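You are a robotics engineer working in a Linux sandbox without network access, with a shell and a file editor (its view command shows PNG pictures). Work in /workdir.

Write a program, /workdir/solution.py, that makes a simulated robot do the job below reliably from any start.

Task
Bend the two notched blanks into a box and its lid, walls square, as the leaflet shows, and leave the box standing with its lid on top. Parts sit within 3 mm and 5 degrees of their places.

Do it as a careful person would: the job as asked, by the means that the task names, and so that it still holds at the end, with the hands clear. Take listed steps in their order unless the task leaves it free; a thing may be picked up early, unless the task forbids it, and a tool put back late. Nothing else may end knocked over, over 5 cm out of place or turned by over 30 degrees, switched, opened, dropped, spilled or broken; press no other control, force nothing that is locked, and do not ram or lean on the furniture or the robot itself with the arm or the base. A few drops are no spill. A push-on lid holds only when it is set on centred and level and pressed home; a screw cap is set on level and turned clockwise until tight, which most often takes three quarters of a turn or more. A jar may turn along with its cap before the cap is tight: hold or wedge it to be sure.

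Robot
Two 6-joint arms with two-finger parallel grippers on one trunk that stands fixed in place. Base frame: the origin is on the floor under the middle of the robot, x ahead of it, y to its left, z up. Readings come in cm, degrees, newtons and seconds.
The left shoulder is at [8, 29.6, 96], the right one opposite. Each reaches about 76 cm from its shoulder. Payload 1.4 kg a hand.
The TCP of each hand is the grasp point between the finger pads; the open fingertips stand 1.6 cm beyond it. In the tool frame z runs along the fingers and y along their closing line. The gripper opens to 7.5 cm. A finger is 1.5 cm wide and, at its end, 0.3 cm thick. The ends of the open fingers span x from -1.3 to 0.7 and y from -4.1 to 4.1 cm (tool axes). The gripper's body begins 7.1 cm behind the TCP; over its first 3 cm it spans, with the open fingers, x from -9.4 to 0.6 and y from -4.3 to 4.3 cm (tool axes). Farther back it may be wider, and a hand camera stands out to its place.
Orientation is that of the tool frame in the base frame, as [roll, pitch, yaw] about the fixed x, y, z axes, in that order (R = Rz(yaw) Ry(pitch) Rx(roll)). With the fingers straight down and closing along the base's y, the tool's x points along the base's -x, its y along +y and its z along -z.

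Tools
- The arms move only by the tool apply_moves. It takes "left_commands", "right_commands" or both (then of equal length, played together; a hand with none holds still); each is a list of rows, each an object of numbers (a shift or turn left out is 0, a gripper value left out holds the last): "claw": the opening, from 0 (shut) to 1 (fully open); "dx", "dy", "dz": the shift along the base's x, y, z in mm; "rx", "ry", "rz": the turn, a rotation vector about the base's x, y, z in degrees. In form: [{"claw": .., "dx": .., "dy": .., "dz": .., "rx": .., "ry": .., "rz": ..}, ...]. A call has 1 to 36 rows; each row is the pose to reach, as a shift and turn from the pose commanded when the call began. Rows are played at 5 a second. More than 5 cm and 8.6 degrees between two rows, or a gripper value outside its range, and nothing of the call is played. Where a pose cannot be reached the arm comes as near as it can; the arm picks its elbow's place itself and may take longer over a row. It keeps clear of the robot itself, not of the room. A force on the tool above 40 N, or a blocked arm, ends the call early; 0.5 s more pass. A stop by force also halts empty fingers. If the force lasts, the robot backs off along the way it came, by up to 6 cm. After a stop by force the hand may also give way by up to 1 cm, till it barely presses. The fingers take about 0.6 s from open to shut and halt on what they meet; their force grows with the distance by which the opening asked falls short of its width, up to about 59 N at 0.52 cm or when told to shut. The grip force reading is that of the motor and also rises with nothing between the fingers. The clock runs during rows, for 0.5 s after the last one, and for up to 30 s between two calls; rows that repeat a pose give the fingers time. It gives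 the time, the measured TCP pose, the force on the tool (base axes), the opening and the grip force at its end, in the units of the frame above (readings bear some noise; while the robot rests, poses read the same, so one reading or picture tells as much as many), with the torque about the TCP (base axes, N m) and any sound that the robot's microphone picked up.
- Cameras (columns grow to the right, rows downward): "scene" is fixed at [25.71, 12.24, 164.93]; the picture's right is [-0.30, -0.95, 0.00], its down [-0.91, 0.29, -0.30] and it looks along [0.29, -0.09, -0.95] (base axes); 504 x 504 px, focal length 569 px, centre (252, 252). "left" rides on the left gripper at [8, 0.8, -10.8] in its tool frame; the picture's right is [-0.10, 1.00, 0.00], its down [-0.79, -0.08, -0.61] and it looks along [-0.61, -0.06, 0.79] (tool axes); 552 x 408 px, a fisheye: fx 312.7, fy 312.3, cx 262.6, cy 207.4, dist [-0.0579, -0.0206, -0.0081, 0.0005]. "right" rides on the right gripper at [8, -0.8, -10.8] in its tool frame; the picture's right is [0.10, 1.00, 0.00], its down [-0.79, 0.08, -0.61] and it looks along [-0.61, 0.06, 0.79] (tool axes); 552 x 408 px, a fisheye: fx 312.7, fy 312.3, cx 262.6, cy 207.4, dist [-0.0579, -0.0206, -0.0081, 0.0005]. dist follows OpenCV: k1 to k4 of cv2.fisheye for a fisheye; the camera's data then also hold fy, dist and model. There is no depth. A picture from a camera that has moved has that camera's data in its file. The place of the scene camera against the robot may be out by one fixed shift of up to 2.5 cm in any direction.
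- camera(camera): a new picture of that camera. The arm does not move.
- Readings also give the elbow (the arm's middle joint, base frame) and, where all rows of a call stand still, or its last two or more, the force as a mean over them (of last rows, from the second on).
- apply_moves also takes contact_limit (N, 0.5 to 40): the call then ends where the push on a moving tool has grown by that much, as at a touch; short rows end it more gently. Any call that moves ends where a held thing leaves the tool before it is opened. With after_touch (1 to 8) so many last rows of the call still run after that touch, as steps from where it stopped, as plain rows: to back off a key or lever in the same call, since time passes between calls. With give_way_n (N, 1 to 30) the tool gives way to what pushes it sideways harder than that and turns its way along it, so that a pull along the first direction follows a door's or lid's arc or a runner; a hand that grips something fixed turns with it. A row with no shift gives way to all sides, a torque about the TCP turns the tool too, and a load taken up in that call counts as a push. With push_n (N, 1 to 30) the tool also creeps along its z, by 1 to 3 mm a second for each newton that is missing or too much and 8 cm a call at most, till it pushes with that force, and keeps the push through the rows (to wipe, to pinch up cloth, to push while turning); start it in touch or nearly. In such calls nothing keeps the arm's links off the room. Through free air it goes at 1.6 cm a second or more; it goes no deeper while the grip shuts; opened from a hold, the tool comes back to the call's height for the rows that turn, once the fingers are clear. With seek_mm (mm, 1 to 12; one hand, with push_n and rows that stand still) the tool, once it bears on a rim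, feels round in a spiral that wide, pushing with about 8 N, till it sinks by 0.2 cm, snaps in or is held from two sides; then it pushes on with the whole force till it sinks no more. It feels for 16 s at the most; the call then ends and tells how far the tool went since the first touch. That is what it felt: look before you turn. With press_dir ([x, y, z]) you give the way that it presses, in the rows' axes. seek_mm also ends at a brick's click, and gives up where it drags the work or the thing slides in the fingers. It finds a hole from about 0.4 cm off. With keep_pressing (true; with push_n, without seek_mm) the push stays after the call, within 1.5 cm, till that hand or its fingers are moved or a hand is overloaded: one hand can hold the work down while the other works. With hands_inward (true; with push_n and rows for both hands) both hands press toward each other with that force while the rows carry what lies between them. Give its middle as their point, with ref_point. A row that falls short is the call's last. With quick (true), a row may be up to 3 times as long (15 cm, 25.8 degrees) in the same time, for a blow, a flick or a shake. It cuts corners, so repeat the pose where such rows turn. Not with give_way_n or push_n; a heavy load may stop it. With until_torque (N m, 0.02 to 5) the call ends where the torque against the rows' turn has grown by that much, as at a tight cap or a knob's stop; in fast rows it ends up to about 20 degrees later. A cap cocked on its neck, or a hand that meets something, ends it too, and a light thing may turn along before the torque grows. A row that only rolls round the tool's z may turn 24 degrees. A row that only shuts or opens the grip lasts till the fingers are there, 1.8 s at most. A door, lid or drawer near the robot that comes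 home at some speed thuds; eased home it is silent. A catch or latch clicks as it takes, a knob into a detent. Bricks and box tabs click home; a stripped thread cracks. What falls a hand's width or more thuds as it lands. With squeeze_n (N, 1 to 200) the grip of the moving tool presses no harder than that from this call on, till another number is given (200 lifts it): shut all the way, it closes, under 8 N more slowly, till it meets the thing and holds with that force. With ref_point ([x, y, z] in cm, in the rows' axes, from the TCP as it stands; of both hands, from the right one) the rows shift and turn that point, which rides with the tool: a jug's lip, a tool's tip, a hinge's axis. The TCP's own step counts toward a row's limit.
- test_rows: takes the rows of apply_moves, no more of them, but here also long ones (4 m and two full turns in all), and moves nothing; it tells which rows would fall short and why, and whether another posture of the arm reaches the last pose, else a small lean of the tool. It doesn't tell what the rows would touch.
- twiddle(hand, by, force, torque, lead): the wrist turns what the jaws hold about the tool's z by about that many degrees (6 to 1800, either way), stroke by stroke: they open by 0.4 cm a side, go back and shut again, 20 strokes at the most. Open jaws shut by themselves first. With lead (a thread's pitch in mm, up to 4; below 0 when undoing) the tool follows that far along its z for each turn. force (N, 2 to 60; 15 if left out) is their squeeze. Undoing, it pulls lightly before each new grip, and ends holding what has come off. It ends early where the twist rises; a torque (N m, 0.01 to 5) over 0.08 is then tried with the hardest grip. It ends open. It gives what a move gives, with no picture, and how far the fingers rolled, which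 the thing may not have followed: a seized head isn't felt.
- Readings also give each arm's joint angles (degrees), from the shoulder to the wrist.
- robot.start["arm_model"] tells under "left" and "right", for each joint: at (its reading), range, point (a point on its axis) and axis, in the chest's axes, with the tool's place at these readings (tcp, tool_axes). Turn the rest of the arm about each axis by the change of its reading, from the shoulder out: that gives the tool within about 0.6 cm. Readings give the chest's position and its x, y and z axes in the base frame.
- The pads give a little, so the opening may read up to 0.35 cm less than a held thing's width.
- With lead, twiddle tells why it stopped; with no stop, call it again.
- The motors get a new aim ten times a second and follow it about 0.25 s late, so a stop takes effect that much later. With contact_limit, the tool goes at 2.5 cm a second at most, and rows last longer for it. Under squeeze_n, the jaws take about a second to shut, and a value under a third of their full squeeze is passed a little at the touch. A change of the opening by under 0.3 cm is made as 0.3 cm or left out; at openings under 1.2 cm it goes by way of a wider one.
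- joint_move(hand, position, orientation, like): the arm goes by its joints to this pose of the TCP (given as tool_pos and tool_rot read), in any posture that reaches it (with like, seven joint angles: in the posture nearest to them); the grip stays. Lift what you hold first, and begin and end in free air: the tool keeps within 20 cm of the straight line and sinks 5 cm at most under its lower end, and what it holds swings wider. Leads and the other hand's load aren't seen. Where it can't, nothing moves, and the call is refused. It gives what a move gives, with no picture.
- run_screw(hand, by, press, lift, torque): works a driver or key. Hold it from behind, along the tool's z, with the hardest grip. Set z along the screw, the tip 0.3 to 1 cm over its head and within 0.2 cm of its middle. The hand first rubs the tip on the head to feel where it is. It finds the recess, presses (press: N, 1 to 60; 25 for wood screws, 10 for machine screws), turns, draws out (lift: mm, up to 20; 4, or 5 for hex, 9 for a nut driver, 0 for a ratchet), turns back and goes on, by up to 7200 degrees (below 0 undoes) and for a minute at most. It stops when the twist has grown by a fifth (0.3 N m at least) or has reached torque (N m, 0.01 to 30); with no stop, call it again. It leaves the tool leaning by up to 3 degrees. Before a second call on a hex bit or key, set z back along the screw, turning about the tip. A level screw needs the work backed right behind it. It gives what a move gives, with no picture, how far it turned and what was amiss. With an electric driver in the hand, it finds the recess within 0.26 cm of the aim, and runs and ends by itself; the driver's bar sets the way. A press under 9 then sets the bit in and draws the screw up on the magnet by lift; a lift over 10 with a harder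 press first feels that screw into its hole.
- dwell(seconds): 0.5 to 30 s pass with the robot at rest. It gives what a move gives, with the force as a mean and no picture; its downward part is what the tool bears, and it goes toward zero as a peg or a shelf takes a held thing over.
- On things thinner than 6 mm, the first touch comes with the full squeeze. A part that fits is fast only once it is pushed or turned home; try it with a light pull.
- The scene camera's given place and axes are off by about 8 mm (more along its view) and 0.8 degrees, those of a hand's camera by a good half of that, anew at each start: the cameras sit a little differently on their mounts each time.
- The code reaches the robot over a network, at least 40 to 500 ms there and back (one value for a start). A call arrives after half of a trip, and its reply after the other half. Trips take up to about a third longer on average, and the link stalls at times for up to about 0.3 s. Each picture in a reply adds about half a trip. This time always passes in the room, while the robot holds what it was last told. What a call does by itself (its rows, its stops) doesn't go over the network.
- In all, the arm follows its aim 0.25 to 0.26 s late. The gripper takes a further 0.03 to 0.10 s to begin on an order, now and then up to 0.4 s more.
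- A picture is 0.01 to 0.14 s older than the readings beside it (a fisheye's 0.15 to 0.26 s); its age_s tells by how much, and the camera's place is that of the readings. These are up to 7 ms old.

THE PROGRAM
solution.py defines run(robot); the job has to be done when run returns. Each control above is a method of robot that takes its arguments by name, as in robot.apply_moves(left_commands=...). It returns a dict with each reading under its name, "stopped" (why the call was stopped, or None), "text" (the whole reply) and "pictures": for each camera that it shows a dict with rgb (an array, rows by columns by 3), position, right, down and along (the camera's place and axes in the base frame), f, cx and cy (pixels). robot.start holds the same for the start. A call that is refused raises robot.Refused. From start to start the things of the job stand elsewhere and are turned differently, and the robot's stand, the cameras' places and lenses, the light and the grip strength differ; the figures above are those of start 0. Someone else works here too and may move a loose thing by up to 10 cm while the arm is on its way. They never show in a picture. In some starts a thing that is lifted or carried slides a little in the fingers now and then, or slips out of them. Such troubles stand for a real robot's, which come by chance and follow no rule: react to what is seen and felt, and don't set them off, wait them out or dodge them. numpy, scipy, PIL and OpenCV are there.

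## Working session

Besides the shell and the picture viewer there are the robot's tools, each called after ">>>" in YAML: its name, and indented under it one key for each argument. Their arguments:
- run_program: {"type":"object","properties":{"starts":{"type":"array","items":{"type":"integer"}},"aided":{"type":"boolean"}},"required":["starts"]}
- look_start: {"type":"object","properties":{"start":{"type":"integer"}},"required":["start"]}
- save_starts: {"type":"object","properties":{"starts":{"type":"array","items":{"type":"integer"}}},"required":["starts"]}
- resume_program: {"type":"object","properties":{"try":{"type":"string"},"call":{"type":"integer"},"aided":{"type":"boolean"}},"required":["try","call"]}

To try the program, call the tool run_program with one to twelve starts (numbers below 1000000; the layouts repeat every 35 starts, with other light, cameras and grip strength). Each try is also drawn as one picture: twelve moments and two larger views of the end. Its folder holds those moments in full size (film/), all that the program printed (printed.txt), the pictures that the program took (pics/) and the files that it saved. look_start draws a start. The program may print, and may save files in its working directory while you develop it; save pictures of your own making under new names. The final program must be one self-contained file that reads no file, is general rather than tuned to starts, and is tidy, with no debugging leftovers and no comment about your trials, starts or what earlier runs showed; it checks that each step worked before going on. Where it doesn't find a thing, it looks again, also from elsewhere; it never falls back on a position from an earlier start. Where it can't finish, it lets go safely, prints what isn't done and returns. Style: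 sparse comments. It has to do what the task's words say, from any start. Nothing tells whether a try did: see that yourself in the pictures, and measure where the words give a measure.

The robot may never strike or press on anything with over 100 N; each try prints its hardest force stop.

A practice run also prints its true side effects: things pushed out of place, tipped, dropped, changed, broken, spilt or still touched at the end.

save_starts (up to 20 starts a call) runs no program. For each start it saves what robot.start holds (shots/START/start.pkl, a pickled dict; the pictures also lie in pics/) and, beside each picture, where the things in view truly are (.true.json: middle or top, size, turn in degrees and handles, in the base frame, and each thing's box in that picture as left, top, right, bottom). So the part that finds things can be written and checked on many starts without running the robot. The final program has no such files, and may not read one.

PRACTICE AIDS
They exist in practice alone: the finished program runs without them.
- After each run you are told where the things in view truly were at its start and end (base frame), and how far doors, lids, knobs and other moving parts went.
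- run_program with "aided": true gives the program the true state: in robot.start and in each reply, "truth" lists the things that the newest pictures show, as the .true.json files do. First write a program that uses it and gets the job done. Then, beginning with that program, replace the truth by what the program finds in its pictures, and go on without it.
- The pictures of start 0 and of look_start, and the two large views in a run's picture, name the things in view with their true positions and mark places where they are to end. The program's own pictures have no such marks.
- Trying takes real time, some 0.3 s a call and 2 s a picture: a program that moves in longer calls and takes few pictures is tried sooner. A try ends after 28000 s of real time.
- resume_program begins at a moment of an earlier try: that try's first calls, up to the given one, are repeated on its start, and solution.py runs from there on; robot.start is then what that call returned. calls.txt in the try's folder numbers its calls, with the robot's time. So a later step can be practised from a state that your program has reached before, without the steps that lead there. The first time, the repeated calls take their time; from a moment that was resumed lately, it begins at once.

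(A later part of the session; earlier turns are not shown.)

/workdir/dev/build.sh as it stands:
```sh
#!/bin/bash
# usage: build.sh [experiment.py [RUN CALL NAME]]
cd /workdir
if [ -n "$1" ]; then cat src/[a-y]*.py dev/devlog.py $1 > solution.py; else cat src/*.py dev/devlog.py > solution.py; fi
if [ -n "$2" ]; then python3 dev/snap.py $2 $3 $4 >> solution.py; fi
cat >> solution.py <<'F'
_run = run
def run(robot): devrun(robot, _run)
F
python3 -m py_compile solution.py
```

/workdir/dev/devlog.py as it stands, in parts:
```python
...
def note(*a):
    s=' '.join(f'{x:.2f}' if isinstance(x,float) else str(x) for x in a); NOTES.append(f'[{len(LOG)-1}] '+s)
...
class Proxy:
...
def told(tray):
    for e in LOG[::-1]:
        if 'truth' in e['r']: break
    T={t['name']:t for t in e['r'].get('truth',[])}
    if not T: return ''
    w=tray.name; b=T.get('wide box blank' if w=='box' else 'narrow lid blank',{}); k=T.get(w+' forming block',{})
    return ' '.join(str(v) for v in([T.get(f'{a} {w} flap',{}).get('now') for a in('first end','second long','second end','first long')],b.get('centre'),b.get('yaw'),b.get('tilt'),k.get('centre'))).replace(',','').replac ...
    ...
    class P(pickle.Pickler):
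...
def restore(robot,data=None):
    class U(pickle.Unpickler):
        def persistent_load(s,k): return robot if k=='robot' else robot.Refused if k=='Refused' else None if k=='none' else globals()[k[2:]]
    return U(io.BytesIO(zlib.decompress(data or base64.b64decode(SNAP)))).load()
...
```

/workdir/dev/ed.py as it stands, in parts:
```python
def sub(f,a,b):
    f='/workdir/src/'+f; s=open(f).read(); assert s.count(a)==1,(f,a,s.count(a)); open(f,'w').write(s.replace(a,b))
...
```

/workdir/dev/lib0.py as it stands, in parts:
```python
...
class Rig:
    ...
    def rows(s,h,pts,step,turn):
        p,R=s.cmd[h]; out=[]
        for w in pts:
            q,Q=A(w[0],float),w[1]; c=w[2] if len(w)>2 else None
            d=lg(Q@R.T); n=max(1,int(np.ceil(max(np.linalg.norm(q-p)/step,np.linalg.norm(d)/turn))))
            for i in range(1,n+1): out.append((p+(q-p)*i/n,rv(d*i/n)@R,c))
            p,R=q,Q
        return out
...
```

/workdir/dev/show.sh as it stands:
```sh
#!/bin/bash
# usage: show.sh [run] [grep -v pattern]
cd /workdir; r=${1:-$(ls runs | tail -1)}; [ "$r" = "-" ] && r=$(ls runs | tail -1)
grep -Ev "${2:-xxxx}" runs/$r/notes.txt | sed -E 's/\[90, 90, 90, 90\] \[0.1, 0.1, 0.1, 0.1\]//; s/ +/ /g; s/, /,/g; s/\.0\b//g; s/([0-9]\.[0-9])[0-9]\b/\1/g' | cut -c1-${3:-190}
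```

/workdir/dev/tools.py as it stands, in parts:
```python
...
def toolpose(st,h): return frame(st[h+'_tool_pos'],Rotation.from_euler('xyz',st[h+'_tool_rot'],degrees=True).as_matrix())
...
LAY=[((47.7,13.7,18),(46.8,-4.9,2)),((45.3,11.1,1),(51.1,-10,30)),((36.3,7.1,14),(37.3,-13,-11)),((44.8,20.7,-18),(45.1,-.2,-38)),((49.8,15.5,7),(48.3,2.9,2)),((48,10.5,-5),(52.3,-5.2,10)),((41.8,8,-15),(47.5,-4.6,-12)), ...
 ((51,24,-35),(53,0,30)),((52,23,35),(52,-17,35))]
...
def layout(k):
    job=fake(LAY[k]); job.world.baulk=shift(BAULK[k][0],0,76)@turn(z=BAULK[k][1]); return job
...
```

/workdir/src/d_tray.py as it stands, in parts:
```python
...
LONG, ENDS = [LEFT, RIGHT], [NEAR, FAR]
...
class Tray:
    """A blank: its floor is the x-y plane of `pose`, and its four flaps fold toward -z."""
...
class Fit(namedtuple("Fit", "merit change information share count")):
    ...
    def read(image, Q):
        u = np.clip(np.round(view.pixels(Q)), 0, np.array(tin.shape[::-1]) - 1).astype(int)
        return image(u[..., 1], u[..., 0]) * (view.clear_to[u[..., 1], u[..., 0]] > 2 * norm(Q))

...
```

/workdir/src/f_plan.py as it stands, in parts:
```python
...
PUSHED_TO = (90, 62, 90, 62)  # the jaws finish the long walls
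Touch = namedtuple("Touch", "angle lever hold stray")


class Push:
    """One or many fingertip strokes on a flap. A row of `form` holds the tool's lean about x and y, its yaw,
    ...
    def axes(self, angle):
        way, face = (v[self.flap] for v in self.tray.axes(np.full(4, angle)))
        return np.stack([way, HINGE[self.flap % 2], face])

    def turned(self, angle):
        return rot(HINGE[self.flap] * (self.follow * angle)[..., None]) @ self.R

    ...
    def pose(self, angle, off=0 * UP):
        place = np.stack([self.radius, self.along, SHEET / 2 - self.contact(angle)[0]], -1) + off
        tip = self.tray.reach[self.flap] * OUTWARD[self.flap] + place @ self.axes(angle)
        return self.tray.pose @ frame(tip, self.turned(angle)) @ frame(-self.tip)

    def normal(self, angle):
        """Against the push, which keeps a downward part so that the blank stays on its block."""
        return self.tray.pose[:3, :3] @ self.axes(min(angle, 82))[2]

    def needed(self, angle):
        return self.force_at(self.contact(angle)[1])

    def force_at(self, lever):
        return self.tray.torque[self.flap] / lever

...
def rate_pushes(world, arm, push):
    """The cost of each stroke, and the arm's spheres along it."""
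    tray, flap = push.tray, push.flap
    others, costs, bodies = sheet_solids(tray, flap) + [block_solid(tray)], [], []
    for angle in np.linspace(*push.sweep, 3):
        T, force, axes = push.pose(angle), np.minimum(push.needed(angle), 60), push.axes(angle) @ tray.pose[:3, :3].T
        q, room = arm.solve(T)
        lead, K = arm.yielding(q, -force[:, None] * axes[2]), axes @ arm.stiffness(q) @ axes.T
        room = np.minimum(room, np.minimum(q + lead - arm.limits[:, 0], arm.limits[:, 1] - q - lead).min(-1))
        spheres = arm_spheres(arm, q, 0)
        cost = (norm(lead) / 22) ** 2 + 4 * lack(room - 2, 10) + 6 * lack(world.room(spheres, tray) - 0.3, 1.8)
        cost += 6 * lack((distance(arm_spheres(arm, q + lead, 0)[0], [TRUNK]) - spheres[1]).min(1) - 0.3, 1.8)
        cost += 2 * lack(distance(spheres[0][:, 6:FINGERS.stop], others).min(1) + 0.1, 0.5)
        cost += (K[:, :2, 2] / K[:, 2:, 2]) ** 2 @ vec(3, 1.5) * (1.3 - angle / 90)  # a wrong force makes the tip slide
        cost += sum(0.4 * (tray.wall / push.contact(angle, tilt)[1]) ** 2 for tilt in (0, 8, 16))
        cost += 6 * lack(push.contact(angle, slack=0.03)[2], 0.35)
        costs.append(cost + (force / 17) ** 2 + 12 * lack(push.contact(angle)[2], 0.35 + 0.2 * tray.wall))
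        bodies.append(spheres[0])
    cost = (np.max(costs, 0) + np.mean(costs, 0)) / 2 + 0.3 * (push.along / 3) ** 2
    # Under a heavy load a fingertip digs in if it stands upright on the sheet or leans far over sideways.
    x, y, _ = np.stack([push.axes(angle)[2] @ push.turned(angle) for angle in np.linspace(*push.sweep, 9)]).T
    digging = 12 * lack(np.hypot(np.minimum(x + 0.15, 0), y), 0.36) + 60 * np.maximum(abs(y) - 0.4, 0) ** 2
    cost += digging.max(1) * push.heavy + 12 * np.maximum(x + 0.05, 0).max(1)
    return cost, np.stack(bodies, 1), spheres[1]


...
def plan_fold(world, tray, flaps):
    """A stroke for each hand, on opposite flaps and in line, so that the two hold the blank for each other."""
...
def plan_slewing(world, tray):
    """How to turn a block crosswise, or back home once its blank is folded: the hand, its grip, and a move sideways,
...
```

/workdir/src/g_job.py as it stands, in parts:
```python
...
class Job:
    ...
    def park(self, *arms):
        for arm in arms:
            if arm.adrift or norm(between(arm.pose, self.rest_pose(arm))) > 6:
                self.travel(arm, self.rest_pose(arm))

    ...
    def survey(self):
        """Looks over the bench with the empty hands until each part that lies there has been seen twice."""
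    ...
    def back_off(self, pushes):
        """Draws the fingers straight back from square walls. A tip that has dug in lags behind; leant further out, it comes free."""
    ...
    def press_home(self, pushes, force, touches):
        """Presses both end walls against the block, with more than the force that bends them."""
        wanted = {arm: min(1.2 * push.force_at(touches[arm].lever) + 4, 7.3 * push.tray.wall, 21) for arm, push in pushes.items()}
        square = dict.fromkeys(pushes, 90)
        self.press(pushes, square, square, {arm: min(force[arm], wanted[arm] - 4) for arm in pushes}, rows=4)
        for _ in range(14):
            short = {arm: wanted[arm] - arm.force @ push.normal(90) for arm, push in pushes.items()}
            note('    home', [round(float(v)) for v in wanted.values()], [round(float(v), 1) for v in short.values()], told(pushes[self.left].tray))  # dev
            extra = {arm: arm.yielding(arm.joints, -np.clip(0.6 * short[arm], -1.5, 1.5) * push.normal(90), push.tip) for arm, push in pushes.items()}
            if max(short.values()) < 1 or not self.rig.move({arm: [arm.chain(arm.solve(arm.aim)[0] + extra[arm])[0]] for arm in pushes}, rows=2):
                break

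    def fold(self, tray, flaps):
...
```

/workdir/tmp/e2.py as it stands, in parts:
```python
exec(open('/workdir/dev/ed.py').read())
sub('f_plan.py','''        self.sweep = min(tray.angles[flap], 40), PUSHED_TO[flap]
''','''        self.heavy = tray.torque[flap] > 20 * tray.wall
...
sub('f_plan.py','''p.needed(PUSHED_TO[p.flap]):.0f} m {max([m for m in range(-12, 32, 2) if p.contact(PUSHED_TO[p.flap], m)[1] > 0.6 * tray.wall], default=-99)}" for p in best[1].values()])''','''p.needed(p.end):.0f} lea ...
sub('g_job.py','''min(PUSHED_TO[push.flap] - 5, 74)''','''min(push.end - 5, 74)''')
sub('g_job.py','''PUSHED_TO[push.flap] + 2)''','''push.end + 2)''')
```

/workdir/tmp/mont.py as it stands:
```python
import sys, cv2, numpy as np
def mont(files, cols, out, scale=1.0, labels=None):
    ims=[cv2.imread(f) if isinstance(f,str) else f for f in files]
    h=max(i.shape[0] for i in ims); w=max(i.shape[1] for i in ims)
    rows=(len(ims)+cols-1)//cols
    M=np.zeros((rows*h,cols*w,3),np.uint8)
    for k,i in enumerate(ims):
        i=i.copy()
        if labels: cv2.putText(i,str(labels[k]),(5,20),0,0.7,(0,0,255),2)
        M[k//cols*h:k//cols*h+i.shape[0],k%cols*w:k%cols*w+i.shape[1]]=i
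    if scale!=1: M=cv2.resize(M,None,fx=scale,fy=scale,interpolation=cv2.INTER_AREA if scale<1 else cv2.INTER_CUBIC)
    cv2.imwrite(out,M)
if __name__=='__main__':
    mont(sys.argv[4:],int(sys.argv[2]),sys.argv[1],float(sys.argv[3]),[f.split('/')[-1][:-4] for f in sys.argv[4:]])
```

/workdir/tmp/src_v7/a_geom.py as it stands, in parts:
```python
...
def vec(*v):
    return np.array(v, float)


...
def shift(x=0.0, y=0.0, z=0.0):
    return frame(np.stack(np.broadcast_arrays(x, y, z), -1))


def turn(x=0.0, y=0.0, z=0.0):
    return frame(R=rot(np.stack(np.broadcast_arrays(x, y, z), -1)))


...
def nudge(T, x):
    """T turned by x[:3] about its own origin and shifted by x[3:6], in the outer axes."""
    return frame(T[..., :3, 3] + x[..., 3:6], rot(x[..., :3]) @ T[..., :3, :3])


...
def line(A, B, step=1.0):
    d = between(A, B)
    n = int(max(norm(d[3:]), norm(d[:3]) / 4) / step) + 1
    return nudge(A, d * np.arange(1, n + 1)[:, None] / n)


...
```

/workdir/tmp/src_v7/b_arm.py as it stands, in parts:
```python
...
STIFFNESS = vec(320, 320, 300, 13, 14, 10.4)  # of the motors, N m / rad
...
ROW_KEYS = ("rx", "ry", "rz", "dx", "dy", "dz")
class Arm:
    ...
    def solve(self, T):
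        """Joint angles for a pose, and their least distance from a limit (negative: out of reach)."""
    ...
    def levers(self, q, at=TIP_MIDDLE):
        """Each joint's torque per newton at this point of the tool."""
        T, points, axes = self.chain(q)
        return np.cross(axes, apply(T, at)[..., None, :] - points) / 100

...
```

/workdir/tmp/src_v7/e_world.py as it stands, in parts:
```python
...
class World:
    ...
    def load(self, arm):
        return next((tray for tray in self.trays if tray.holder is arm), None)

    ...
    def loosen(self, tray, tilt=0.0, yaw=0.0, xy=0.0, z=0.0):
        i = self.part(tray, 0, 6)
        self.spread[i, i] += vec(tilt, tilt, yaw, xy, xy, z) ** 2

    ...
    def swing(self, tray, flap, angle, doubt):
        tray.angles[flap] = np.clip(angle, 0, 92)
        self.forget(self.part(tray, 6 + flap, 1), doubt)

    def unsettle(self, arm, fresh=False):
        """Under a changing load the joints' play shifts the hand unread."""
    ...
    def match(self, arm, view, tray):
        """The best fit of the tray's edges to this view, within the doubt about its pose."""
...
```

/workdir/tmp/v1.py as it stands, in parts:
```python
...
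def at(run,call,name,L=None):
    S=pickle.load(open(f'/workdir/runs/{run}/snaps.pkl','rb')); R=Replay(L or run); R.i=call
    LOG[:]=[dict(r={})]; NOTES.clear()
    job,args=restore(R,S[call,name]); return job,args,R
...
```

```bash
cd /workdir; dev/show.sh - 'xxx' 150 | grep -E "^\[(4[6-9]|5[0-9]|6[0-3])\]" | grep -vE "l at" | cut -c1-130; cat tmp/pen.py | head -30; python3 - <<'E'
exec(open('/workdir/dev/tools.py').read())
t=LID(); t.pose=shift(31,-12,79)@turn(z=-39)
for f,form,ang in ((3,[-8.2,7.4,-16.4,0.7,1.9,0.0],(37,50,62)),(3,[17.6,26.9,154.0,0.8,1.7,0.0],(0,35)),(3,[19.5,-3.9,9.8,1.0,1.7,-2.2],(0,35)),(1,[6.6,-13.1,47.3,0.6,1.7,0.0],(40,62))):
    p=Push(t,f,np.array(form)); print([ (p.axes(a)[2]@p.turned(a)).round(2) for a in ang], p.tip.round(2))
E
```

```text
[46] see l lid 95 239 chi 2 [0,-0.6,0.1,-0.1,-0.2,-0.1] [0,43,0,39]
[47] see r lid 78 124 chi 6 [-0.1,1.1,0.3,-0.3,-0.2,-0.1] [0,43,0,38]
[47] r at 38.4 r 2.0 hold 0.6 [ 0.2 -0.1] F [ 3. 2. 10.] | [0 40 0 38] [31.3 -12.4 79] -39 180 -
[49] see l lid 93 232 chi 0 [-0.3,0,-0,-0,0,-0.1] [0,47,0,39]
[50] see r lid 100 154 chi 3 [-0.3,0.9,0.7,-0.2,0.1,0] [0,47,0,39]
[50] r at 42.5 r 2.1 hold 0.6 [ 0.2 -0.1] F [ 2. 2. 15.] | [0 48.1 0 38.1] [31.3 -12.4 79] -39 180 -
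[52] see l lid 93 230 chi 1 [0.2,-0.2,-0.1,-0,-0.1,-0.1] [0,53,0,39]
[53] see r lid 100 160 chi 1 [-0.3,0.5,0.2,-0.1,0,-0.1] [0,53,0,39]
[53] r at 44.0 r 2.1 hold 0.6 [ 0.2 -0.1] F [ 2. 1. 24.] | [0 54.2 0 38.2] [31.3 -12.4 79] -39 180 -
[55] see l lid 96 210 chi 2 [0.3,-0.3,0,0,-0,-0] [0,57,0,55]
[56] see r lid 85 134 chi 1 [-0.2,0.5,0.2,-0.1,-0,0] [0,57,0,55]
[56] r at 49.2 r 2.1 hold 0.5 [ 0.3 -0.1] F [ 2. 1. 24.] | [0 57.5 0 41.6] [31.3 -12.4 79] -39 180 [31.3 -12.3 77.5]
[58] see l lid 97 213 chi 0 [0.2,-0.2,0,-0,0,-0] [0,59,0,53]
[59] see r lid 98 156 chi 6 [-1,1.2,0.5,-0.2,-0.1,-0] [0,60,0,52]
[59] r at 56.9 r 1.8 hold 0.5 [ 0.3 -0.1] F [ 2. 2. 24.] | [0 60.1 0 44.5] [31.3 -12.4 79] -39 180 [31.3 -12.3 77.5]
[61] see l lid 96 198 chi 0 [-0.2,0,-0,-0,-0,-0.1] [0,64,0,69]
[62] see r lid 93 146 chi 7 [-0.4,0.2,-0.1,-0,0,-0.1] [0,64,0,49]
[62] r at 59.9 r 1.4 hold 1.3 [-0.5 -0.3] F [ 3. 2. 22.] | [0 64 0 44.6] [31.3 -12.4 79] -39 180 [31.3 -12.3 77.5]
[63] bent True [0 64 0 44.6] [31.3 -12.4 79] -39 180 [31.3 -12.3 77.5] [-0. 61. -0. 60.] [-0.0 0. ] [-0.2 0.2]
import sys,re
exec(open('/workdir/tmp/v1.py').read().split("if __name__")[0])
rows=[]
for run in sys.argv[1:]:
    L=load(run); S=list(pickle.load(open(f'/workdir/runs/{run}/snaps.pkl','rb')))
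    notes=open(f'/workdir/runs/{run}/notes.txt').read().split('\n')
    for (c,n),(c2,_) in zip(S,S[1:]):
        if n!='stroke': continue
        job,(tray,pushes),R=at(run,c,n,L)
        end=next((int(re.match(r'\[(\d+)',s)[1]) for s in notes if ' bent ' in s and int(re.match(r'\[(\d+)',s)[1])>c),None)
        if end is None: continue
        out={'l':[],'r':[]}
        for s in notes:
            m=re.match(r'\[(\d+)\]\s+([lr]) at (\S+) r (\S+) hold (\S+) .* F \[(.*?)\]',s)
            if m and c<int(m[1])<=end:
                i=int(m[1]); arm=job.left if m[2]=='l' else job.right; p=pushes[arm]
                T={t['name']:t for t in L[i]['state'].get('truth',[])}
                a=T.get(f"{('first end','second long','second end','first long')[p.flap]} {tray.name} flap",{}).get('now')
                if a is None: continue
                nt=toolpose(L[i]['state'],arm.side)[:3,:3].T@p.normal(a)
                out[m[2]].append((float(m[6].split()[2]),10*np.radians(float(m[3])-a)*float(m[4]),a,*nt))
        T={t['name']:t for t in L[end]['state'].get('truth',[])}; b=T.get('narrow lid blank' if tray.name=='lid' else 'wide box blank'); k=T.get(tray.name+' forming block')
        off=np.round(np.subtract(b['centre'],k['centre'])-(0,0,tray.block_height/2),1).tolist() if b and k else None
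        for h,o in out.items():
            if o:
                rows.append((run,c,tray.name,list(pushes.values())[0].flap%2,h,np.array(o)))
                o=np.array(o); j=o[-3:,1].argmax()+max(len(o)-3,0)
                print(run[:3],run[9:],c,tray.name,'L' if list(pushes.values())[0].flap%2 else 'E',h,'Fmax %.0f pen0 %.1f pen %.1f at F %.0f a %.0f'%(o[:,0].max(),o[0,1],o[j,1],o[j,0],o[j,2]),'n',np.round(o[j,3:],1).tolist(),off if h=='r' else '')

pickle.dump(rows,open('/workdir/tmp/pen.pkl','wb'))
[array([ 0.03, -0.35, -0.94]), array([ 0.01, -0.41, -0.91]), array([-0.01, -0.47, -0.88])] [-0.5   0.12  1.56]
[array([-0.53, -0.07, -0.85]), array([-0.48,  0.04, -0.88])] [ 0.69 -0.    1.56]
[array([-0.12,  0.32, -0.94]), array([-0.12,  0.32, -0.94])] [ 0.31 -0.07  1.56]
[array([-0.43,  0.1 , -0.9 ]), array([-0.52,  0.21, -0.83])] [ 0.67 -0.01  1.56]
```

```bash
cd /workdir; R=$(for r in $(ls runs | grep -E "^0(3[3-9]|4|5)"); do [ -f runs/$r/snaps.pkl ] && echo $r; done); for r in $R; do python3 tmp/pen.py $r 2>/dev/null >/dev/null && cp tmp/pen.pkl tmp/pen_$r.pkl; done; python3 - <<'E'
import pickle,glob,numpy as np,cv2
im=np.full((700,1000,3),255,'u1')
n=0
for f in glob.glob('/workdir/tmp/pen_0*.pkl'):
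    for run,c,name,k,h,o in pickle.load(open(f,'rb')):
        if name!='lid' or k!=1: continue
        base=o[0,1]
        for a,b in zip(o,o[1:]):
            if max(a[0],b[0])<21 or a[1]-base>2.2: continue
            d=b[1]-base; n+=1
            p=(int(700+b[3]*900),int(650-abs(b[4])*800))
            cv2.circle(im,p,6 if d>2.2 else 2,(0,0,255) if d>2.2 else (0,140,0),-1)
for x in np.arange(-.7,.31,.1): cv2.putText(im,'%.1f'%x,(int(690+x*900),690),0,.4,(0,0,0)); cv2.line(im,(int(700+x*900),0),(int(700+x*900),670),(220,220,220))
for y in np.arange(0,.8,.1): cv2.putText(im,'%.1f'%y,(2,int(650-y*800)),0,.4,(0,0,0))
cv2.imwrite('/workdir/tmp/m.png',im); print(n)
E
```

```text
410
```

View /workdir/tmp/m.png

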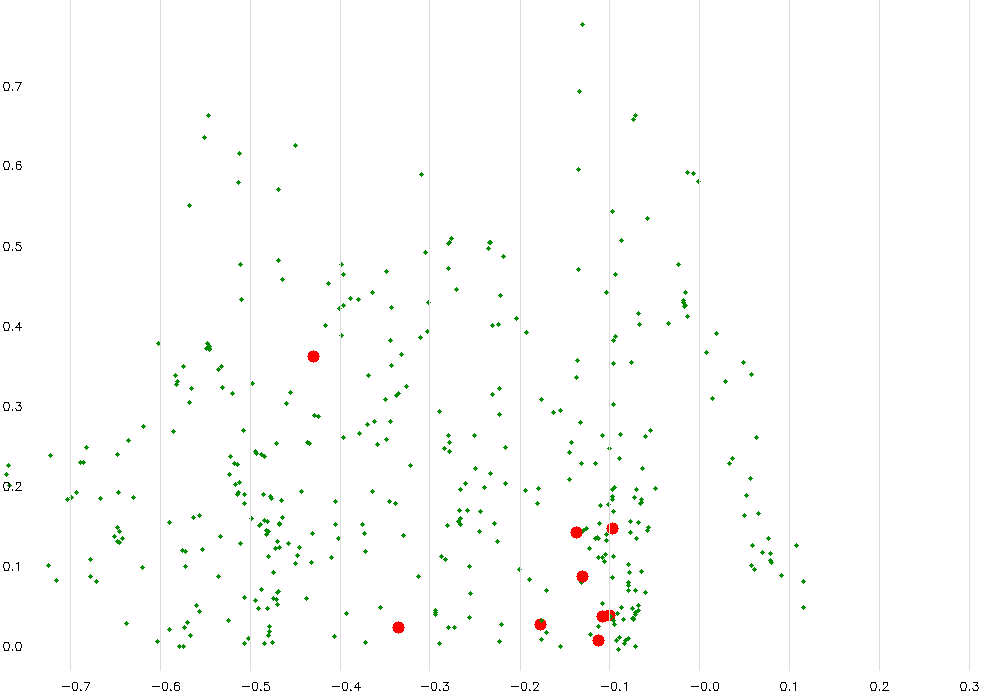

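```bash
cd /workdir; python3 - <<'E'
exec(open('/workdir/dev/ed.py').read())
sub('f_plan.py','12 * np.maximum(x + 0.05, 0).max(1)','(12 + 10 * push.heavy) * np.maximum(x + 0.05, 0).max(1)')
E
cat > dev/x8.py <<'E'
def run(robot):
    job,(pushes,angles,slipped)=restore(robot); tray=list(pushes.values())[0].tray
    job.back_off(pushes)
    note('after',told(tray))
    for arm, push in pushes.items():
        job.world.swing(tray, push.flap, 88.5, 3); job.world.unsettle(arm, fresh=True)
    job.world.loosen(tray, yaw=2, xy=0.4)
    job.park(*pushes); job.survey()
    note('surveyed',tray.angles,told(tray))
E
dev/build.sh dev/x8.py 054_start17 126 let_up
```

```text
(no output)
```

>>> resume_program:
  try: "054_start17"
  call: 337
  aided: true

```text
start 17: the program ran to its end; ended at 551 s after 15 calls; force stops 1, the hardest at 50 N; side effects: none; picture: runs/060_start17/film.png
truly, at the start (base frame, cm): 
truly, at the end (base frame, cm): wide box blank middle [35.4, 8.0, 80.5], turned -28.0 degrees; narrow lid blank middle [32.7, -12.2, 79.1], turned -75.0 degrees; second long lid flap middle [35.6, -11.4, 78.0], turned to 89.4 degrees (shut 0.0, open 90.0); lid forming block middle [32.8, -12.2, 77.5], turned -75.0 degrees; second long box flap middle [36.7, 10.4, 78.7], turned to 90.8 degrees (shut 0.0, open 90.0); first long lid flap middle [29.9, -12.9, 78.0], turned to 89.3 degrees (shut 0.0, open 90.0); second end lid flap middle [30.8, -5.2, 78.0], turned to 92.4 degrees (shut 0.0, open 90.0); second end box flap middle [29.3, 11.4, 78.7], turned to 89.8 degrees (shut 0.0, open 90.0); first end lid flap middle [34.7, -19.2, 77.9], turned to 88.5 degrees (shut 0.0, open 90.0); box forming block middle [35.4, 8.1, 78.2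], turned -28.0 degrees; first long box flap middle [34.1, 5.7, 78.6], turned to 90.8 degrees (shut 0.0, open 90.0); small tapping hammer middle [38.6, -27.6, 76.9], turned -170.0 degrees; tin box leaflet middle [63.4, 0.4, 99.0], turned -87.0 degrees; timber baulk middle [63.2, -7.6, 80.5], turned 93.0 degrees; lid middle [58.7, -39.5, 91.2], turned 97.0 degrees; yellow plastic can middle [69.9, -38.2, 91.1], turned 97.0 degrees
truly, parts that move: second end lid flap turns from 0 (shut) to 90 (open) degrees: 92.6 at the start, 92.4 to 92.6 on the way, 92.4 at the end; first end lid flap turns from 0 (shut) to 90 (open) degrees: 89.9 at the start, 88.5 to 89.9 on the way, 88.5 at the end; second long lid flap turns from 0 (shut) to 90 (open) degrees: 89.4 at the start, 89.4 to 89.4 on the way, 89.4 at the end; first long lid flap turns from 0 (shut) to 90 (open) degrees: 89.3 at the start, 89.3 to 89.3 on the way, 89.3 at the end; first long box flap turns from 0 (shut) to 90 (open) degrees: 90.9 at the start, 90.8 to 90.9 on the way, 90.8 at the end; first end box flap turns from 0 (shut) to 90 (open) degrees: 91.2 at the start, 91.2 to 91.2 on the way, 91.2 at the end; second end box flap turns from 0 (shut) to 90 (open) degrees: 90.1 at the start, 89.8 to 90.1 on the way, 89.8 at the end; second long box flap turns from 0 (shut) to 90 (open) degrees: 90.8 at the start, 90.8 to 90.8 on the way, 90.8 at the end
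```

```bash
cd /workdir; dev/show.sh - 'xxx' 150 | head -30
```

```text
[1] lag left 1.5 [ 2.4 -6.0 -1.9] [88.6 89.4 92.5 89.3] [32.7 -12 79.4] -75 177 [32.7 -11.9 77.5]
[2] lag left 1.0 [ 1.1 -3.2 2.5] [88.5 89.4 92.4 89.3] [32.7 -12 79.1] -75 180 [32.7 -12 77.5]
[3] STOPPED stopped in row 14 (left hand): the force on the tool passed its limit at 50 N (the readings are from after the stop); the commanded pose i
[3] lag left 0.0 [-2.4 1.5 6.3] [88.5 89.4 92.4 89.3] [32.7 -12.2 79.1] -75 180 [32.8 -12.2 77.5]
[3] lag right 0.0 [-0.9 -0.9 0.4] [88.5 89.4 92.4 89.3] [32.7 -12.2 79.1] -75 180 [32.8 -12.2 77.5]
[4] after [88.5 89.4 92.4 89.3] [32.7 -12.2 79.1] -75 180 [32.8 -12.2 77.5]
[11] see l box 93 300 chi 2 [0.3,0.2,0.5,0,0.1,-0.3] [90,90,88,90]
[11] see r box 100 239 chi 1 [-0,-0,-0.1,0.1,-0,0.1] [90,90,88,90]
[11] see r lid 98 211 chi 3 [0.2,0.1,0,0.3,-0.3,-0.2] [88,90,88,89]
[11] see l lid 100 74 chi 1 [-0.1,0.1,0,-0,-0,0.1] [88,90,90,89]
[15] see l box 97 310 chi 1 [-0,0.2,0.1,-0,-0,-0] [90,90,88,90]
[15] see r box 95 258 chi 1 [0.2,0.1,-0.1,0,0.1,0.1] [90,90,88,90]
[15] see r lid 91 102 chi 3 [0.2,-0,-0.2,0,0.1,-0.1] [88,90,90,89]
[15] see l lid 75 209 chi 2 [0.3,0,-0.3,-0.1,0,-0.1] [89,91,91,89]
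[15] surveyed [88.6 90.8 90.5 89. ] [88.5 89.4 92.4 89.3] [32.7 -12.2 79.1] -75 180 [32.8 -12.2 77.5]
```

```bash
cd /workdir; python3 - <<'E'
import pickle,glob,numpy as np
for f in sorted(glob.glob('/workdir/tmp/pen_0*.pkl')):
    for run,c,name,k,h,o in pickle.load(open(f,'rb')):
        if name=='lid' and k==0 and len(o)>3: print(run[:3],run[9:],c,h,'F %.0f pen0 %.1f pen %.1f a %.0f'%(o[-1,0],o[0,1],o[-1,1],o[-1,2]),o[-1,3:5].round(1),end=' || ' if h=='l' else '\n')
E
cat tmp/t4.py | head -30
```

```text
033 8 260 l F 20 pen0 -1.1 pen -0.9 a 92 [-0.3  0.7] || 033 8 260 r F 21 pen0 0.4 pen -0.4 a 90 [-0.1 -0.6]
033 9 248 l F 19 pen0 -0.3 pen -0.1 a 91 [-0.5  0.7] || 033 9 248 r F 21 pen0 -0.2 pen -0.8 a 90 [-0.1 -0.7]
037 3 324 l F 18 pen0 -0.1 pen 1.3 a 92 [0.1 0.7] || 037 3 324 r F 16 pen0 0.5 pen -0.4 a 90 [-0.1 -0.6]
037 6 289 l F 16 pen0 -0.3 pen -0.7 a 90 [-0.4  0.6] || 037 6 289 r F 16 pen0 -0.6 pen -0.1 a 92 [-0.5 -0.5]
037 8 393 l F 19 pen0 -1.3 pen -1.5 a 92 [-0.3  0.8] || 037 8 393 r F 18 pen0 0.9 pen 1.2 a 90 [-0.1 -0.6]
037 9 267 l F 16 pen0 0.2 pen -0.7 a 93 [-0.5  0.7] || 037 9 267 r F 17 pen0 -1.3 pen -0.8 a 90 [-0.2 -0.7]
044 10 257 l F 17 pen0 -0.1 pen -1.1 a 90 [-0.1  0.5] || 044 10 257 r F 16 pen0 -0.2 pen 0.1 a 92 [-0.2 -0.5]
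044 12 278 l F 16 pen0 -0.2 pen -2.1 a 93 [-0.9 -0.2] || 044 12 278 r F 16 pen0 -1.3 pen 8.5 a 65 [-0.3 -0.2]
044 17 352 l F 22 pen0 1.2 pen 3.8 a 90 [ 0.1 -0.5] || 044 17 352 r F 17 pen0 -0.6 pen -1.6 a 92 [-0.3 -0.5]
044 18 258 l F 15 pen0 -0.8 pen -1.9 a 93 [-0.4  0.6] || 044 18 258 r F 17 pen0 -0.5 pen -0.4 a 75 [-0.4 -0.5]
044 4 352 l F 16 pen0 -0.9 pen -0.6 a 90 [-0.5  0.6] || 044 4 352 r F 18 pen0 -0.2 pen -1.1 a 92 [-0.1 -0.8]
044 5 259 l F 16 pen0 0.6 pen 0.9 a 1 [-0.2 -0.3] || 044 5 259 r F 9 pen0 0.5 pen 0.7 a 17 [-0.1 -0.3]
044 5 309 l F 16 pen0 -0.7 pen 0.7 a 2 [-0.2 -0.3] || 044 5 309 r F 10 pen0 0.9 pen 1.6 a 24 [-0.1 -0. ]
044 5 362 l F 15 pen0 -0.7 pen 0.4 a 2 [-0.2 -0.3] || 044 5 362 r F 11 pen0 1.3 pen -0.6 a 36 [ 0.  -0.4]
044 5 412 l F 17 pen0 -0.2 pen 0.5 a 3 [-0.1 -0.4] || 044 5 412 r F 10 pen0 -0.5 pen -1.0 a 38 [-0.1 -0.5]
044 5 460 l F 19 pen0 -1.1 pen -0.8 a 4 [-0.1 -0.4] || 044 5 460 r F 11 pen0 -0.3 pen 0.1 a 39 [-0.2 -0.4]
044 5 519 l F 20 pen0 -0.2 pen -0.5 a 91 [-0.4  0.7] || 044 5 519 r F 21 pen0 -0.0 pen 1.8 a 90 [ 0.1 -0.7]
050 12 391 l F 12 pen0 -0.1 pen -0.7 a 21 [-0.6  0.1] || 050 12 391 r F 15 pen0 -1.3 pen -1.4 a 2 [-0.1  0.1]
050 12 439 l F 10 pen0 -0.4 pen -0.0 a 28 [-0.5  0.3] || 050 12 439 r F 16 pen0 -1.9 pen -1.7 a 2 [-0.1 -0.1]
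050 12 487 l F 17 pen0 -0.9 pen -1.3 a 40 [-0.7  0.3] || 050 12 487 r F 12 pen0 -0.8 pen 0.9 a 48 [-0.1 -0.4]
050 12 558 l F 17 pen0 -1.1 pen -1.1 a 92 [-0.6  0.7] || 050 12 558 r F 16 pen0 0.3 pen 1.5 a 90 [-0.1 -0.5]
050 17 460 l F 12 pen0 -0.5 pen 0.1 a 2 [-0.2  0. ] || 050 17 460 r F 9 pen0 -0.6 pen -1.0 a 16 [-0.1 -0.1]
050 17 508 l F 17 pen0 -0.8 pen -0.6 a 2 [-0.5 -0.3] || 050 17 508 r F 11 pen0 -0.3 pen -0.4 a 20 [-0.1  0.1]
050 17 556 l F 16 pen0 -0.5 pen 0.1 a 3 [-0.2 -0.2] || 050 17 556 r F 10 pen0 0.4 pen 0.2 a 21 [-0.1 -0.4]
050 17 605 l F 20 pen0 -1.2 pen -1.3 a 3 [-0.1  0.1] || 050 17 605 r F 11 pen0 -0.8 pen -1.4 a 32 [-0.1 -0.1]
050 17 655 l F 19 pen0 -1.1 pen -1.0 a 4 [-0.5  0.2] || 050 17 655 r F 10 pen0 -0.6 pen -2.8 a 36 [-0.1 -0.4]
050 17 715 l F 17 pen0 -0.9 pen 1.3 a 80 [-0.4  0.7] || 050 17 715 r F 17 pen0 -1.1 pen -1.6 a 93 [-0.1 -0.5]
050 5 289 l F 11 pen0 -0.1 pen 0.1 a 19 [-0.4  0. ] || 050 5 289 r F 15 pen0 0.3 pen -0.6 a 10 [-0.1 -0.1]
050 5 339 l F 17 pen0 0.5 pen -0.9 a 92 [-0.3  0.7] || 050 5 339 r F 17 pen0 -0.4 pen 2.2 a 91 [-0.1 -0.5]
052 12 26 l F 11 pen0 -0.1 pen 0.3 a 14 [-0.5  0.1] || 052 12 26 r F 14 pen0 -1.7 pen 0.2 a 2 [-0.1  0. ]
052 12 76 l F 16 pen0 -0.5 pen -0.7 a 91 [-0.3  0.8] || 052 12 76 r F 18 pen0 -0.6 pen -1.3 a 92 [-0.1 -0.7]
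053 12 263 l F 15 pen0 -0.3 pen -0.9 a 92 [-0.5  0.7] || 053 12 263 r F 16 pen0 -0.4 pen -0.6 a 90 [-0.1 -0.6]
054 17 81 l F 21 pen0 -0.6 pen -0.7 a 93 [-0.3  0.8] || 054 17 81 r F 16 pen0 -0.6 pen -0.9 a 90 [-0.2 -0.5]
exec(open('dev/tools.py').read())
from multiprocessing import Pool
def one(k):
    out=[]
    globals()['note']=lambda *a: out.append(a)
    job=layout(k); w=job.world; w.box.angles[:]=90; t=w.lid
    try: P=plan_fold(w,t,LONG)
    except Trouble as e: return f'{k} FAIL'
    s=f'{k} {out[0][2]}'
    for p in P.values():
        n=np.stack([p.axes(a)[2]@p.turned(a) for a in np.linspace(0,62,9)])
        s+=' | d%.2f ny%.2f nx%.1f N%.0f/%.0f'%(np.hypot(np.minimum(n[:,0]+.15,0),n[:,1]).min(),abs(n[:,1]).max(),n[:,0].max(),p.needed(0),p.needed(62))
    return s
with Pool(2) as p:
    for r in p.map(one,range(len(LAY))): print(r)
```

```bash
cd /workdir; cat > tmp/q3.py <<'E'
import sys,re
exec(open('/workdir/tmp/v1.py').read().split("if __name__")[0])
def go(run,c,n):
    L=load(run); job,(tray,pushes),R=at(run,c,'stroke',L)
    notes=open(f'/workdir/runs/{run}/notes.txt').read().split('\n')
    end=next(int(re.match(r'\[(\d+)',s)[1]) for s in notes if ' bent ' in s and int(re.match(r'\[(\d+)',s)[1])>c)
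    for side in ('left','right'):
        arm=getattr(job,side); p=pushes[arm]; aim=arm.aim; rows=[]
        for i in range(c+1,end):
            if L[i]['name']!='apply_moves': continue
            k=L[i]['kw'].get(side+'_commands')
            if k: aim=nudge(aim,np.array([k[-1].get(a,0) for a in ROW_KEYS])/(1,1,1,10,10,10))
            s=L[i]['state']; T=toolpose(s,side); q=arm.solve(T)[0]; tq=np.radians(arm.solve(aim)[0]-q)*STIFFNESS
            W=1/vec(1.5,2,2,.3,.3,.3); F=np.linalg.lstsq(arm.levers(q,p.tip)*W[:,None],tq*W,rcond=None)[0]
            TT={t['name']:t for t in s.get('truth',[])}; a=TT.get(f"{('first end','second long','second end','first long')[p.flap]} {tray.name} flap",{}).get('now',-1)
            nn=p.normal(a); rows.append('%d:%.0f/%.0f'%(a,nn@s[side+'_force'],-F@nn))
        print(run,side[0],' '.join(rows[-n:]))
for run,c in (('054_start17',81),('050_start17',715),('044_start12',278),('044_start17',352),('044_start18',258),('050_start12',558),('050_start5',339),('053_start12',263),('044_start4',352)): go(run,c,13)
E
python3 tmp/q3.py
```

```text
054_start17 l 12:10/6 20:10/8 30:11/10 43:11/9 50:9/10 56:9/10 66:9/11 74:11/12 92:14/15 92:10/11 92:12/14 92:20/15 92:21/15
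054_start17 r 9:12/9 21:10/11 29:11/11 36:11/15 48:12/13 67:10/11 70:11/13 76:10/15 86:12/14 88:9/12 89:10/15 89:15/17 89:16/18
050_start17 l 51:12/12 53:9/13 56:13/13 64:14/16 69:15/20 77:20/24 77:9/16 77:17/15 77:17/15 77:17/15 77:16/16 79:16/15 79:16/16
050_start17 r 43:7/9 51:11/12 57:12/11 66:13/13 74:11/12 80:11/11 82:10/10 88:10/10 90:11/11 92:13/13 92:13/16 93:16/18 93:16/20
044_start12 l 26:10/9 26:8/8 28:10/11 47:10/8 50:13/11 52:13/12 70:9/9 83:11/10 91:9/9 92:7/8 92:11/11 92:13/13 92:16/15
044_start12 r 17:12/13 30:13/15 38:12/15 40:13/11 50:12/15 51:11/13 51:12/12 58:12/17 65:16/19 64:13/17 64:14/20 64:16/18 64:16/19
044_start17 l 2:9/9 10:9/8 17:10/12 27:10/11 36:10/13 44:11/14 46:14/17 57:16/23 76:21/37 89:16/18 90:18/22 90:17/25 90:24/24
044_start17 r 6:10/12 18:11/11 26:12/11 39:13/10 44:13/11 49:13/16 59:14/16 66:13/15 76:12/13 86:12/16 91:13/16 91:15/19 91:16/20
044_start18 l 35:9/9 38:13/16 39:14/20 42:12/23 43:15/23 46:17/25 56:17/20 85:16/19 90:12/18 92:11/10 93:8/8 93:13/11 93:13/12
044_start18 r 59:12/12 63:11/12 63:11/10 63:11/12 63:11/11 65:9/10 65:8/10 65:10/13 73:12/12 75:14/14 74:13/14 74:15/16 74:17/18
050_start12 l 40:2/3 40:8/8 43:12/11 52:11/11 65:12/11 70:12/11 77:12/12 87:11/12 90:13/14 91:15/16 92:17/16 92:16/16 92:17/16
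050_start12 r 47:3/4 47:6/7 47:8/10 48:8/8 52:11/12 62:11/11 74:13/13 80:11/11 81:11/13 86:12/13 90:14/14 90:15/16 90:16/16
050_start5 l 22:9/10 24:10/8 33:10/9 45:9/9 54:9/10 57:12/11 68:12/11 83:9/11 90:10/12 91:14/14 91:16/16 91:17/17 91:17/17
050_start5 r 10:14/12 22:12/11 41:12/10 45:11/8 58:11/9 58:12/10 65:11/10 70:13/12 84:10/9 87:11/11 90:12/11 90:14/13 91:17/14
053_start12 l 3:11/10 15:11/9 27:12/10 32:10/9 44:11/10 49:11/9 56:11/10 64:12/12 76:13/11 87:12/12 92:15/14 92:14/14 92:16/16
053_start12 r 8:11/10 21:10/10 22:10/12 32:11/11 41:10/12 53:12/11 64:13/13 69:12/15 82:12/13 90:12/12 90:14/13 90:17/15 90:16/16
044_start4 l 0:10/7 5:10/9 20:13/10 30:10/10 32:12/10 43:13/11 51:11/11 60:11/12 77:11/12 83:12/12 90:11/12 90:14/14 90:14/16
044_start4 r 0:7/7 14:11/8 20:10/8 25:9/8 36:10/9 36:10/8 49:10/10 58:7/10 66:8/10 73:9/10 77:8/10 92:14/13 92:17/15
```

```bash
cd /workdir; python3 - <<'E'
exec(open('/workdir/dev/ed.py').read())
sub('f_plan.py','cost += digging.max(1) * push.heavy + (12 + 10 * push.heavy) * np.maximum(x + 0.05, 0).max(1)','cost += (digging * np.where(push.heavy, 1, DIG * np.linspace(0, 1, 9) * (tray.wall < 3))).max(1) + (12 + 10 * push.heavy) * np.maximum(x + 0.05, 0).max(1)')
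sub('f_plan.py','Touch = namedtuple','DIG = 1\nTouch = namedtuple')
E
cat > tmp/t5.py <<'E'
exec(open('dev/tools.py').read())
from multiprocessing import Pool
def one(k):
    out=[]
    globals()['note']=lambda *a: out.append(a)
    job=layout(k); w=job.world; w.box.angles[:]=90; t=w.lid; t.angles[LONG]=90; w.bare=np.full((120,180),20,'f4')
    arm,grip,m=plan_slewing(w,t); t.pose=t.pose@m[0]@m[1]@m[2]
    res=''
    for d in (0,1):
        globals()['DIG']=d
        try: P=plan_fold(w,t,ENDS)
        except Trouble as e: res+=f'{k} FAIL\n'; continue
        s=f'{k} {d} {out[-1][2]}'
        for a,p in P.items():
            n=np.stack([p.axes(a)[2]@p.turned(a) for a in (0,45,90)])
            s+=' | '+' '.join('%.1f,%.1f'%tuple(v[:2]) for v in n)+' N%.0f/%.0f'%(p.needed(0),p.needed(90))+' yaw%.0f'%p.form[2]
        res+=s+'\n'
    return res
with Pool(2) as p:
    for r in p.map(one,range(len(LAY))): print(r,end='')
E
python3 tmp/t5.py
```

```text
0 0 [ 3.4  3.1 10.9] | -0.1,-0.0 -0.2,0.5 -0.2,0.8 N12/12 yaw-82 | -0.1,0.3 -0.1,-0.2 -0.1,-0.6 N11/12 yaw-93
0 1 [5.  4.  2.6] | -0.0,-0.0 -0.6,-0.0 -1.0,0.0 N12/12 yaw-3 | -0.4,0.2 -0.6,-0.2 -0.7,-0.5 N11/12 yaw-131
1 0 [3.6 3.4 5.6] | -0.1,-0.4 -0.3,0.3 -0.4,0.8 N11/12 yaw-70 | -0.3,-0.4 -0.4,-0.6 -0.4,-0.8 N12/11 yaw-109
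1 1 [6.1 3.7 3.8] | -0.2,-0.3 -0.6,0.2 -0.7,0.6 N12/13 yaw-46 | -0.4,0.3 -0.6,-0.1 -0.7,-0.4 N11/12 yaw-127
2 0 [ 3.7  3.4 11.1] | -0.1,-0.2 -0.2,0.4 -0.2,0.9 N11/12 yaw102 | -0.1,0.2 -0.3,-0.3 -0.3,-0.7 N11/12 yaw74
2 1 [6.6 4.  3.3] | -0.1,-0.1 -0.5,0.2 -0.8,0.5 N12/13 yaw142 | -0.5,0.2 -0.7,-0.1 -0.8,-0.4 N11/12 yaw51
3 0 [3.6 3.3 3. ] | -0.0,0.2 -0.1,0.6 -0.1,0.9 N12/12 yaw98 | -0.1,0.0 -0.1,-0.3 -0.1,-0.6 N13/13 yaw87
3 1 [4.7 3.9 2.8] | -0.1,-0.0 -0.6,0.1 -0.9,0.1 N12/12 yaw171 | -0.3,0.3 -0.6,-0.1 -0.8,-0.4 N11/12 yaw46
4 0 [ 3.5  3.1 12.4] | -0.1,-0.2 -0.3,0.4 -0.3,0.8 N11/12 yaw-74 | -0.1,0.3 -0.1,-0.2 -0.1,-0.6 N11/12 yaw-93
4 1 [4.9 4.4 4. ] | -0.2,-0.1 -0.7,-0.1 -0.9,-0.1 N12/12 yaw4 | -0.1,0.4 -0.6,-0.0 -0.8,-0.4 N11/12 yaw-144
5 0 [ 3.5  3.5 13.1] | -0.1,-0.4 -0.2,0.3 -0.2,0.9 N11/12 yaw-78 | -0.3,0.2 -0.3,-0.4 -0.2,-0.8 N11/12 yaw-93
5 1 [6.2 4.1 2.9] | -0.3,-0.2 -0.7,0.0 -0.9,0.2 N13/14 yaw-18 | -0.4,0.5 -0.6,0.0 -0.7,-0.4 N12/13 yaw-127
6 0 [6.1 3.2 6.6] | -0.4,-0.3 -0.8,-0.0 -0.9,0.2 N12/13 yaw-26 | -0.1,0.3 -0.1,-0.2 -0.1,-0.6 N11/12 yaw-93
6 1 [7.  3.9 3. ] | -0.2,-0.4 -0.7,-0.3 -1.0,-0.0 N12/11 yaw-3 | -0.3,0.4 -0.6,-0.0 -0.7,-0.4 N11/13 yaw-127
7 0 [3.6 3.3 7.4] | -0.2,-0.4 -0.2,0.3 -0.1,0.9 N11/12 yaw-85 | -0.1,-0.4 -0.1,-0.5 -0.1,-0.7 N12/12 yaw-92
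7 1 [5.2 3.9 3.7] | -0.7,-0.4 -0.9,-0.1 -0.9,0.2 N11/12 yaw-43 | -0.3,0.4 -0.6,0.0 -0.8,-0.4 N11/13 yaw222
8 0 [ 3.5  3.1 13. ] | -0.1,-0.2 -0.2,0.4 -0.3,0.9 N11/12 yaw-73 | -0.1,0.3 -0.1,-0.2 -0.1,-0.6 N11/12 yaw-93
8 1 [4.8 4.1 2.5] | -0.1,-0.1 -0.6,-0.0 -1.0,0.0 N12/12 yaw-3 | -0.5,0.4 -0.8,0.0 -0.8,-0.4 N11/12 yaw-133
9 0 [3.6 3.3 9.6] | -0.3,-0.2 -0.4,0.4 -0.4,0.8 N11/12 yaw-74 | -0.1,0.0 -0.1,-0.4 -0.1,-0.8 N13/12 yaw-94
9 1 [5.  3.9 3. ] | -0.2,-0.4 -0.6,0.1 -0.8,0.5 N12/13 yaw-41 | -0.6,0.1 -0.7,-0.2 -0.8,-0.4 N11/12 yaw-123
10 0 [3.5 3.4 8.6] | -0.4,-0.1 -0.5,0.3 -0.5,0.6 N11/12 yaw113 | -0.1,0.0 -0.1,-0.5 -0.2,-0.9 N13/12 yaw80
10 1 [3.8 4.  4.5] | -0.5,-0.2 -0.7,0.1 -0.7,0.4 N11/12 yaw124 | -0.2,0.4 -0.5,-0.0 -0.7,-0.4 N11/13 yaw42
11 0 [ 3.6  3.6 13.4] | -0.2,-0.2 -0.3,0.4 -0.4,0.8 N11/12 yaw-74 | -0.2,0.4 -0.3,-0.2 -0.3,-0.7 N11/12 yaw-104
11 1 [6.4 3.9 4.1] | -0.4,-0.2 -0.7,0.2 -0.8,0.5 N11/12 yaw-46 | -0.1,-0.3 -0.6,-0.1 -0.9,0.0 N12/13 yaw172
12 0 [ 4.   3.1 12.3] | -0.3,-0.2 -0.5,0.4 -0.4,0.8 N11/13 yaw-71 | -0.1,0.3 -0.1,-0.2 -0.1,-0.6 N11/12 yaw-93
12 1 [6.  3.8 3.8] | -0.1,-0.5 -0.6,-0.0 -0.8,0.4 N13/14 yaw-35 | -0.6,-0.2 -0.7,-0.3 -0.7,-0.5 N12/12 yaw-116
13 0 [ 3.5  3.4 11.5] | -0.1,-0.2 -0.2,0.4 -0.2,0.9 N10/11 yaw101 | -0.2,0.2 -0.2,-0.2 -0.2,-0.6 N11/13 yaw89
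13 1 [6.1 3.9 2.6] | -0.3,0.1 -0.6,0.3 -0.8,0.5 N13/12 yaw149 | -0.3,0.4 -0.6,-0.0 -0.8,-0.4 N11/13 yaw47
14 0 [ 3.4  3.4 13.5] | -0.1,-0.3 -0.1,0.3 -0.1,0.9 N11/12 yaw-84 | -0.2,0.3 -0.2,-0.2 -0.3,-0.6 N11/12 yaw-101
14 1 [4.  4.  3.1] | -0.4,-0.2 -0.7,0.1 -0.8,0.4 N11/11 yaw-37 | -0.1,-0.2 -0.6,-0.2 -0.9,-0.1 N12/12 yaw177
15 0 [3.8 3.3 6.1] | -0.2,-0.0 -0.2,0.5 -0.3,0.9 N12/11 yaw101 | -0.1,0.0 -0.1,-0.3 -0.1,-0.6 N13/13 yaw87
15 1 [4.3 4.1 2.8] | -0.6,-0.3 -0.8,0.0 -0.9,0.3 N11/13 yaw136 | -0.1,-0.2 -0.6,-0.2 -0.9,-0.2 N12/12 yaw8
16 0 [4.  3.1 8.2] | -0.1,-0.5 -0.1,0.3 -0.1,0.9 N12/13 yaw-83 | -0.1,-0.4 -0.1,-0.5 -0.1,-0.7 N11/11 yaw-86
16 1 [5.7 4.  2.7] | -0.2,-0.4 -0.6,0.1 -0.8,0.5 N11/12 yaw-42 | -0.2,0.4 -0.6,-0.1 -0.8,-0.5 N11/13 yaw-137
17 0 [3.6 3.3 9. ] | -0.2,-0.0 -0.2,0.5 -0.2,0.8 N12/11 yaw99 | -0.1,0.1 -0.1,-0.3 -0.1,-0.7 N11/12 yaw85
17 1 [6.2 4.2 2.7] | -0.2,-0.1 -0.6,0.2 -0.8,0.5 N13/14 yaw145 | -0.1,-0.2 -0.6,-0.2 -0.9,-0.1 N12/12 yaw2
18 0 [4.1 3.2 5.7] | -0.1,-0.2 -0.6,-0.1 -1.0,0.0 N12/13 yaw-7 | -0.1,0.3 -0.1,-0.2 -0.1,-0.6 N11/12 yaw-93
18 1 [4.4 4.1 4.5] | -0.1,-0.3 -0.6,-0.0 -0.9,0.2 N13/13 yaw-16 | -0.4,0.3 -0.6,-0.1 -0.7,-0.5 N11/12 yaw-124
19 0 [ 3.5  3.1 13.8] | -0.1,-0.3 -0.1,0.3 -0.1,0.9 N11/12 yaw-84 | -0.1,0.3 -0.1,-0.2 -0.1,-0.6 N11/12 yaw-93
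19 1 [4.8 4.1 4. ] | -0.1,0.1 -0.6,0.3 -0.9,0.3 N12/12 yaw-19 | -0.3,0.4 -0.6,-0.0 -0.7,-0.5 N11/12 yaw-131
20 0 [ 3.7  3.1 14.2] | -0.4,-0.4 -0.5,0.2 -0.4,0.8 N11/12 yaw-73 | -0.1,0.3 -0.1,-0.2 -0.1,-0.6 N11/12 yaw-93
20 1 [4.5 4.  4.2] | -0.0,-0.2 -0.6,-0.2 -0.9,-0.1 N13/12 yaw3 | -0.2,0.4 -0.6,-0.0 -0.8,-0.4 N11/12 yaw-143
21 0 [3.7 3.3 9.2] | -0.4,-0.2 -0.6,0.2 -0.6,0.5 N11/13 yaw-64 | -0.1,0.0 -0.1,-0.5 -0.1,-0.8 N12/12 yaw-93
21 1 [4.  3.8 3.1] | -0.5,-0.3 -0.7,0.0 -0.7,0.4 N11/13 yaw-57 | -0.3,0.3 -0.6,-0.1 -0.8,-0.4 N11/12 yaw-143
```

```bash
cd /workdir; python3 - <<'E'
exec(open('/workdir/dev/ed.py').read())
sub('g_job.py','min(1.2 * push.force_at(touches[arm].lever) + 4, 7.3 * push.tray.wall, 21) for','min(1.2 * push.force_at(touches[arm].lever) + 4, 7.3 * push.tray.wall, 21) + EXTRA for')
sub('f_plan.py','DIG = 1\n','DIG, EXTRA = 1, 0\n')
E
cat > dev/x10.py <<'E'
Tray.resting=None
EXTRA=6
def run(robot):
    job,args=restore(robot)
    job.fold(job.lid,ENDS)
    note('bent end',job.lid.angles,told(job.lid))
E
for r in 053_start12 044_start4 044_start18 044_start17; do python3 dev/snap.py $r | tr ' ' '\n' | grep -B3 -A1 slew | tail -7 | tr '\n' ' '; echo; done; dev/build.sh dev/x10.py 054_start17 76 fold
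```

```text
190:stroke 212:survey 220:squeeze 236:slew 254:fold 
324:slew 347:fold 352:stroke 389:press_home 397:survey 405:slew 424:assemble 
253:fold -- 335:stroke 346:press_home 355:survey 363:slew 384:assemble 
316:fold -- 390:press_home 400:survey 408:squeeze 445:slew 462:assemble 
```

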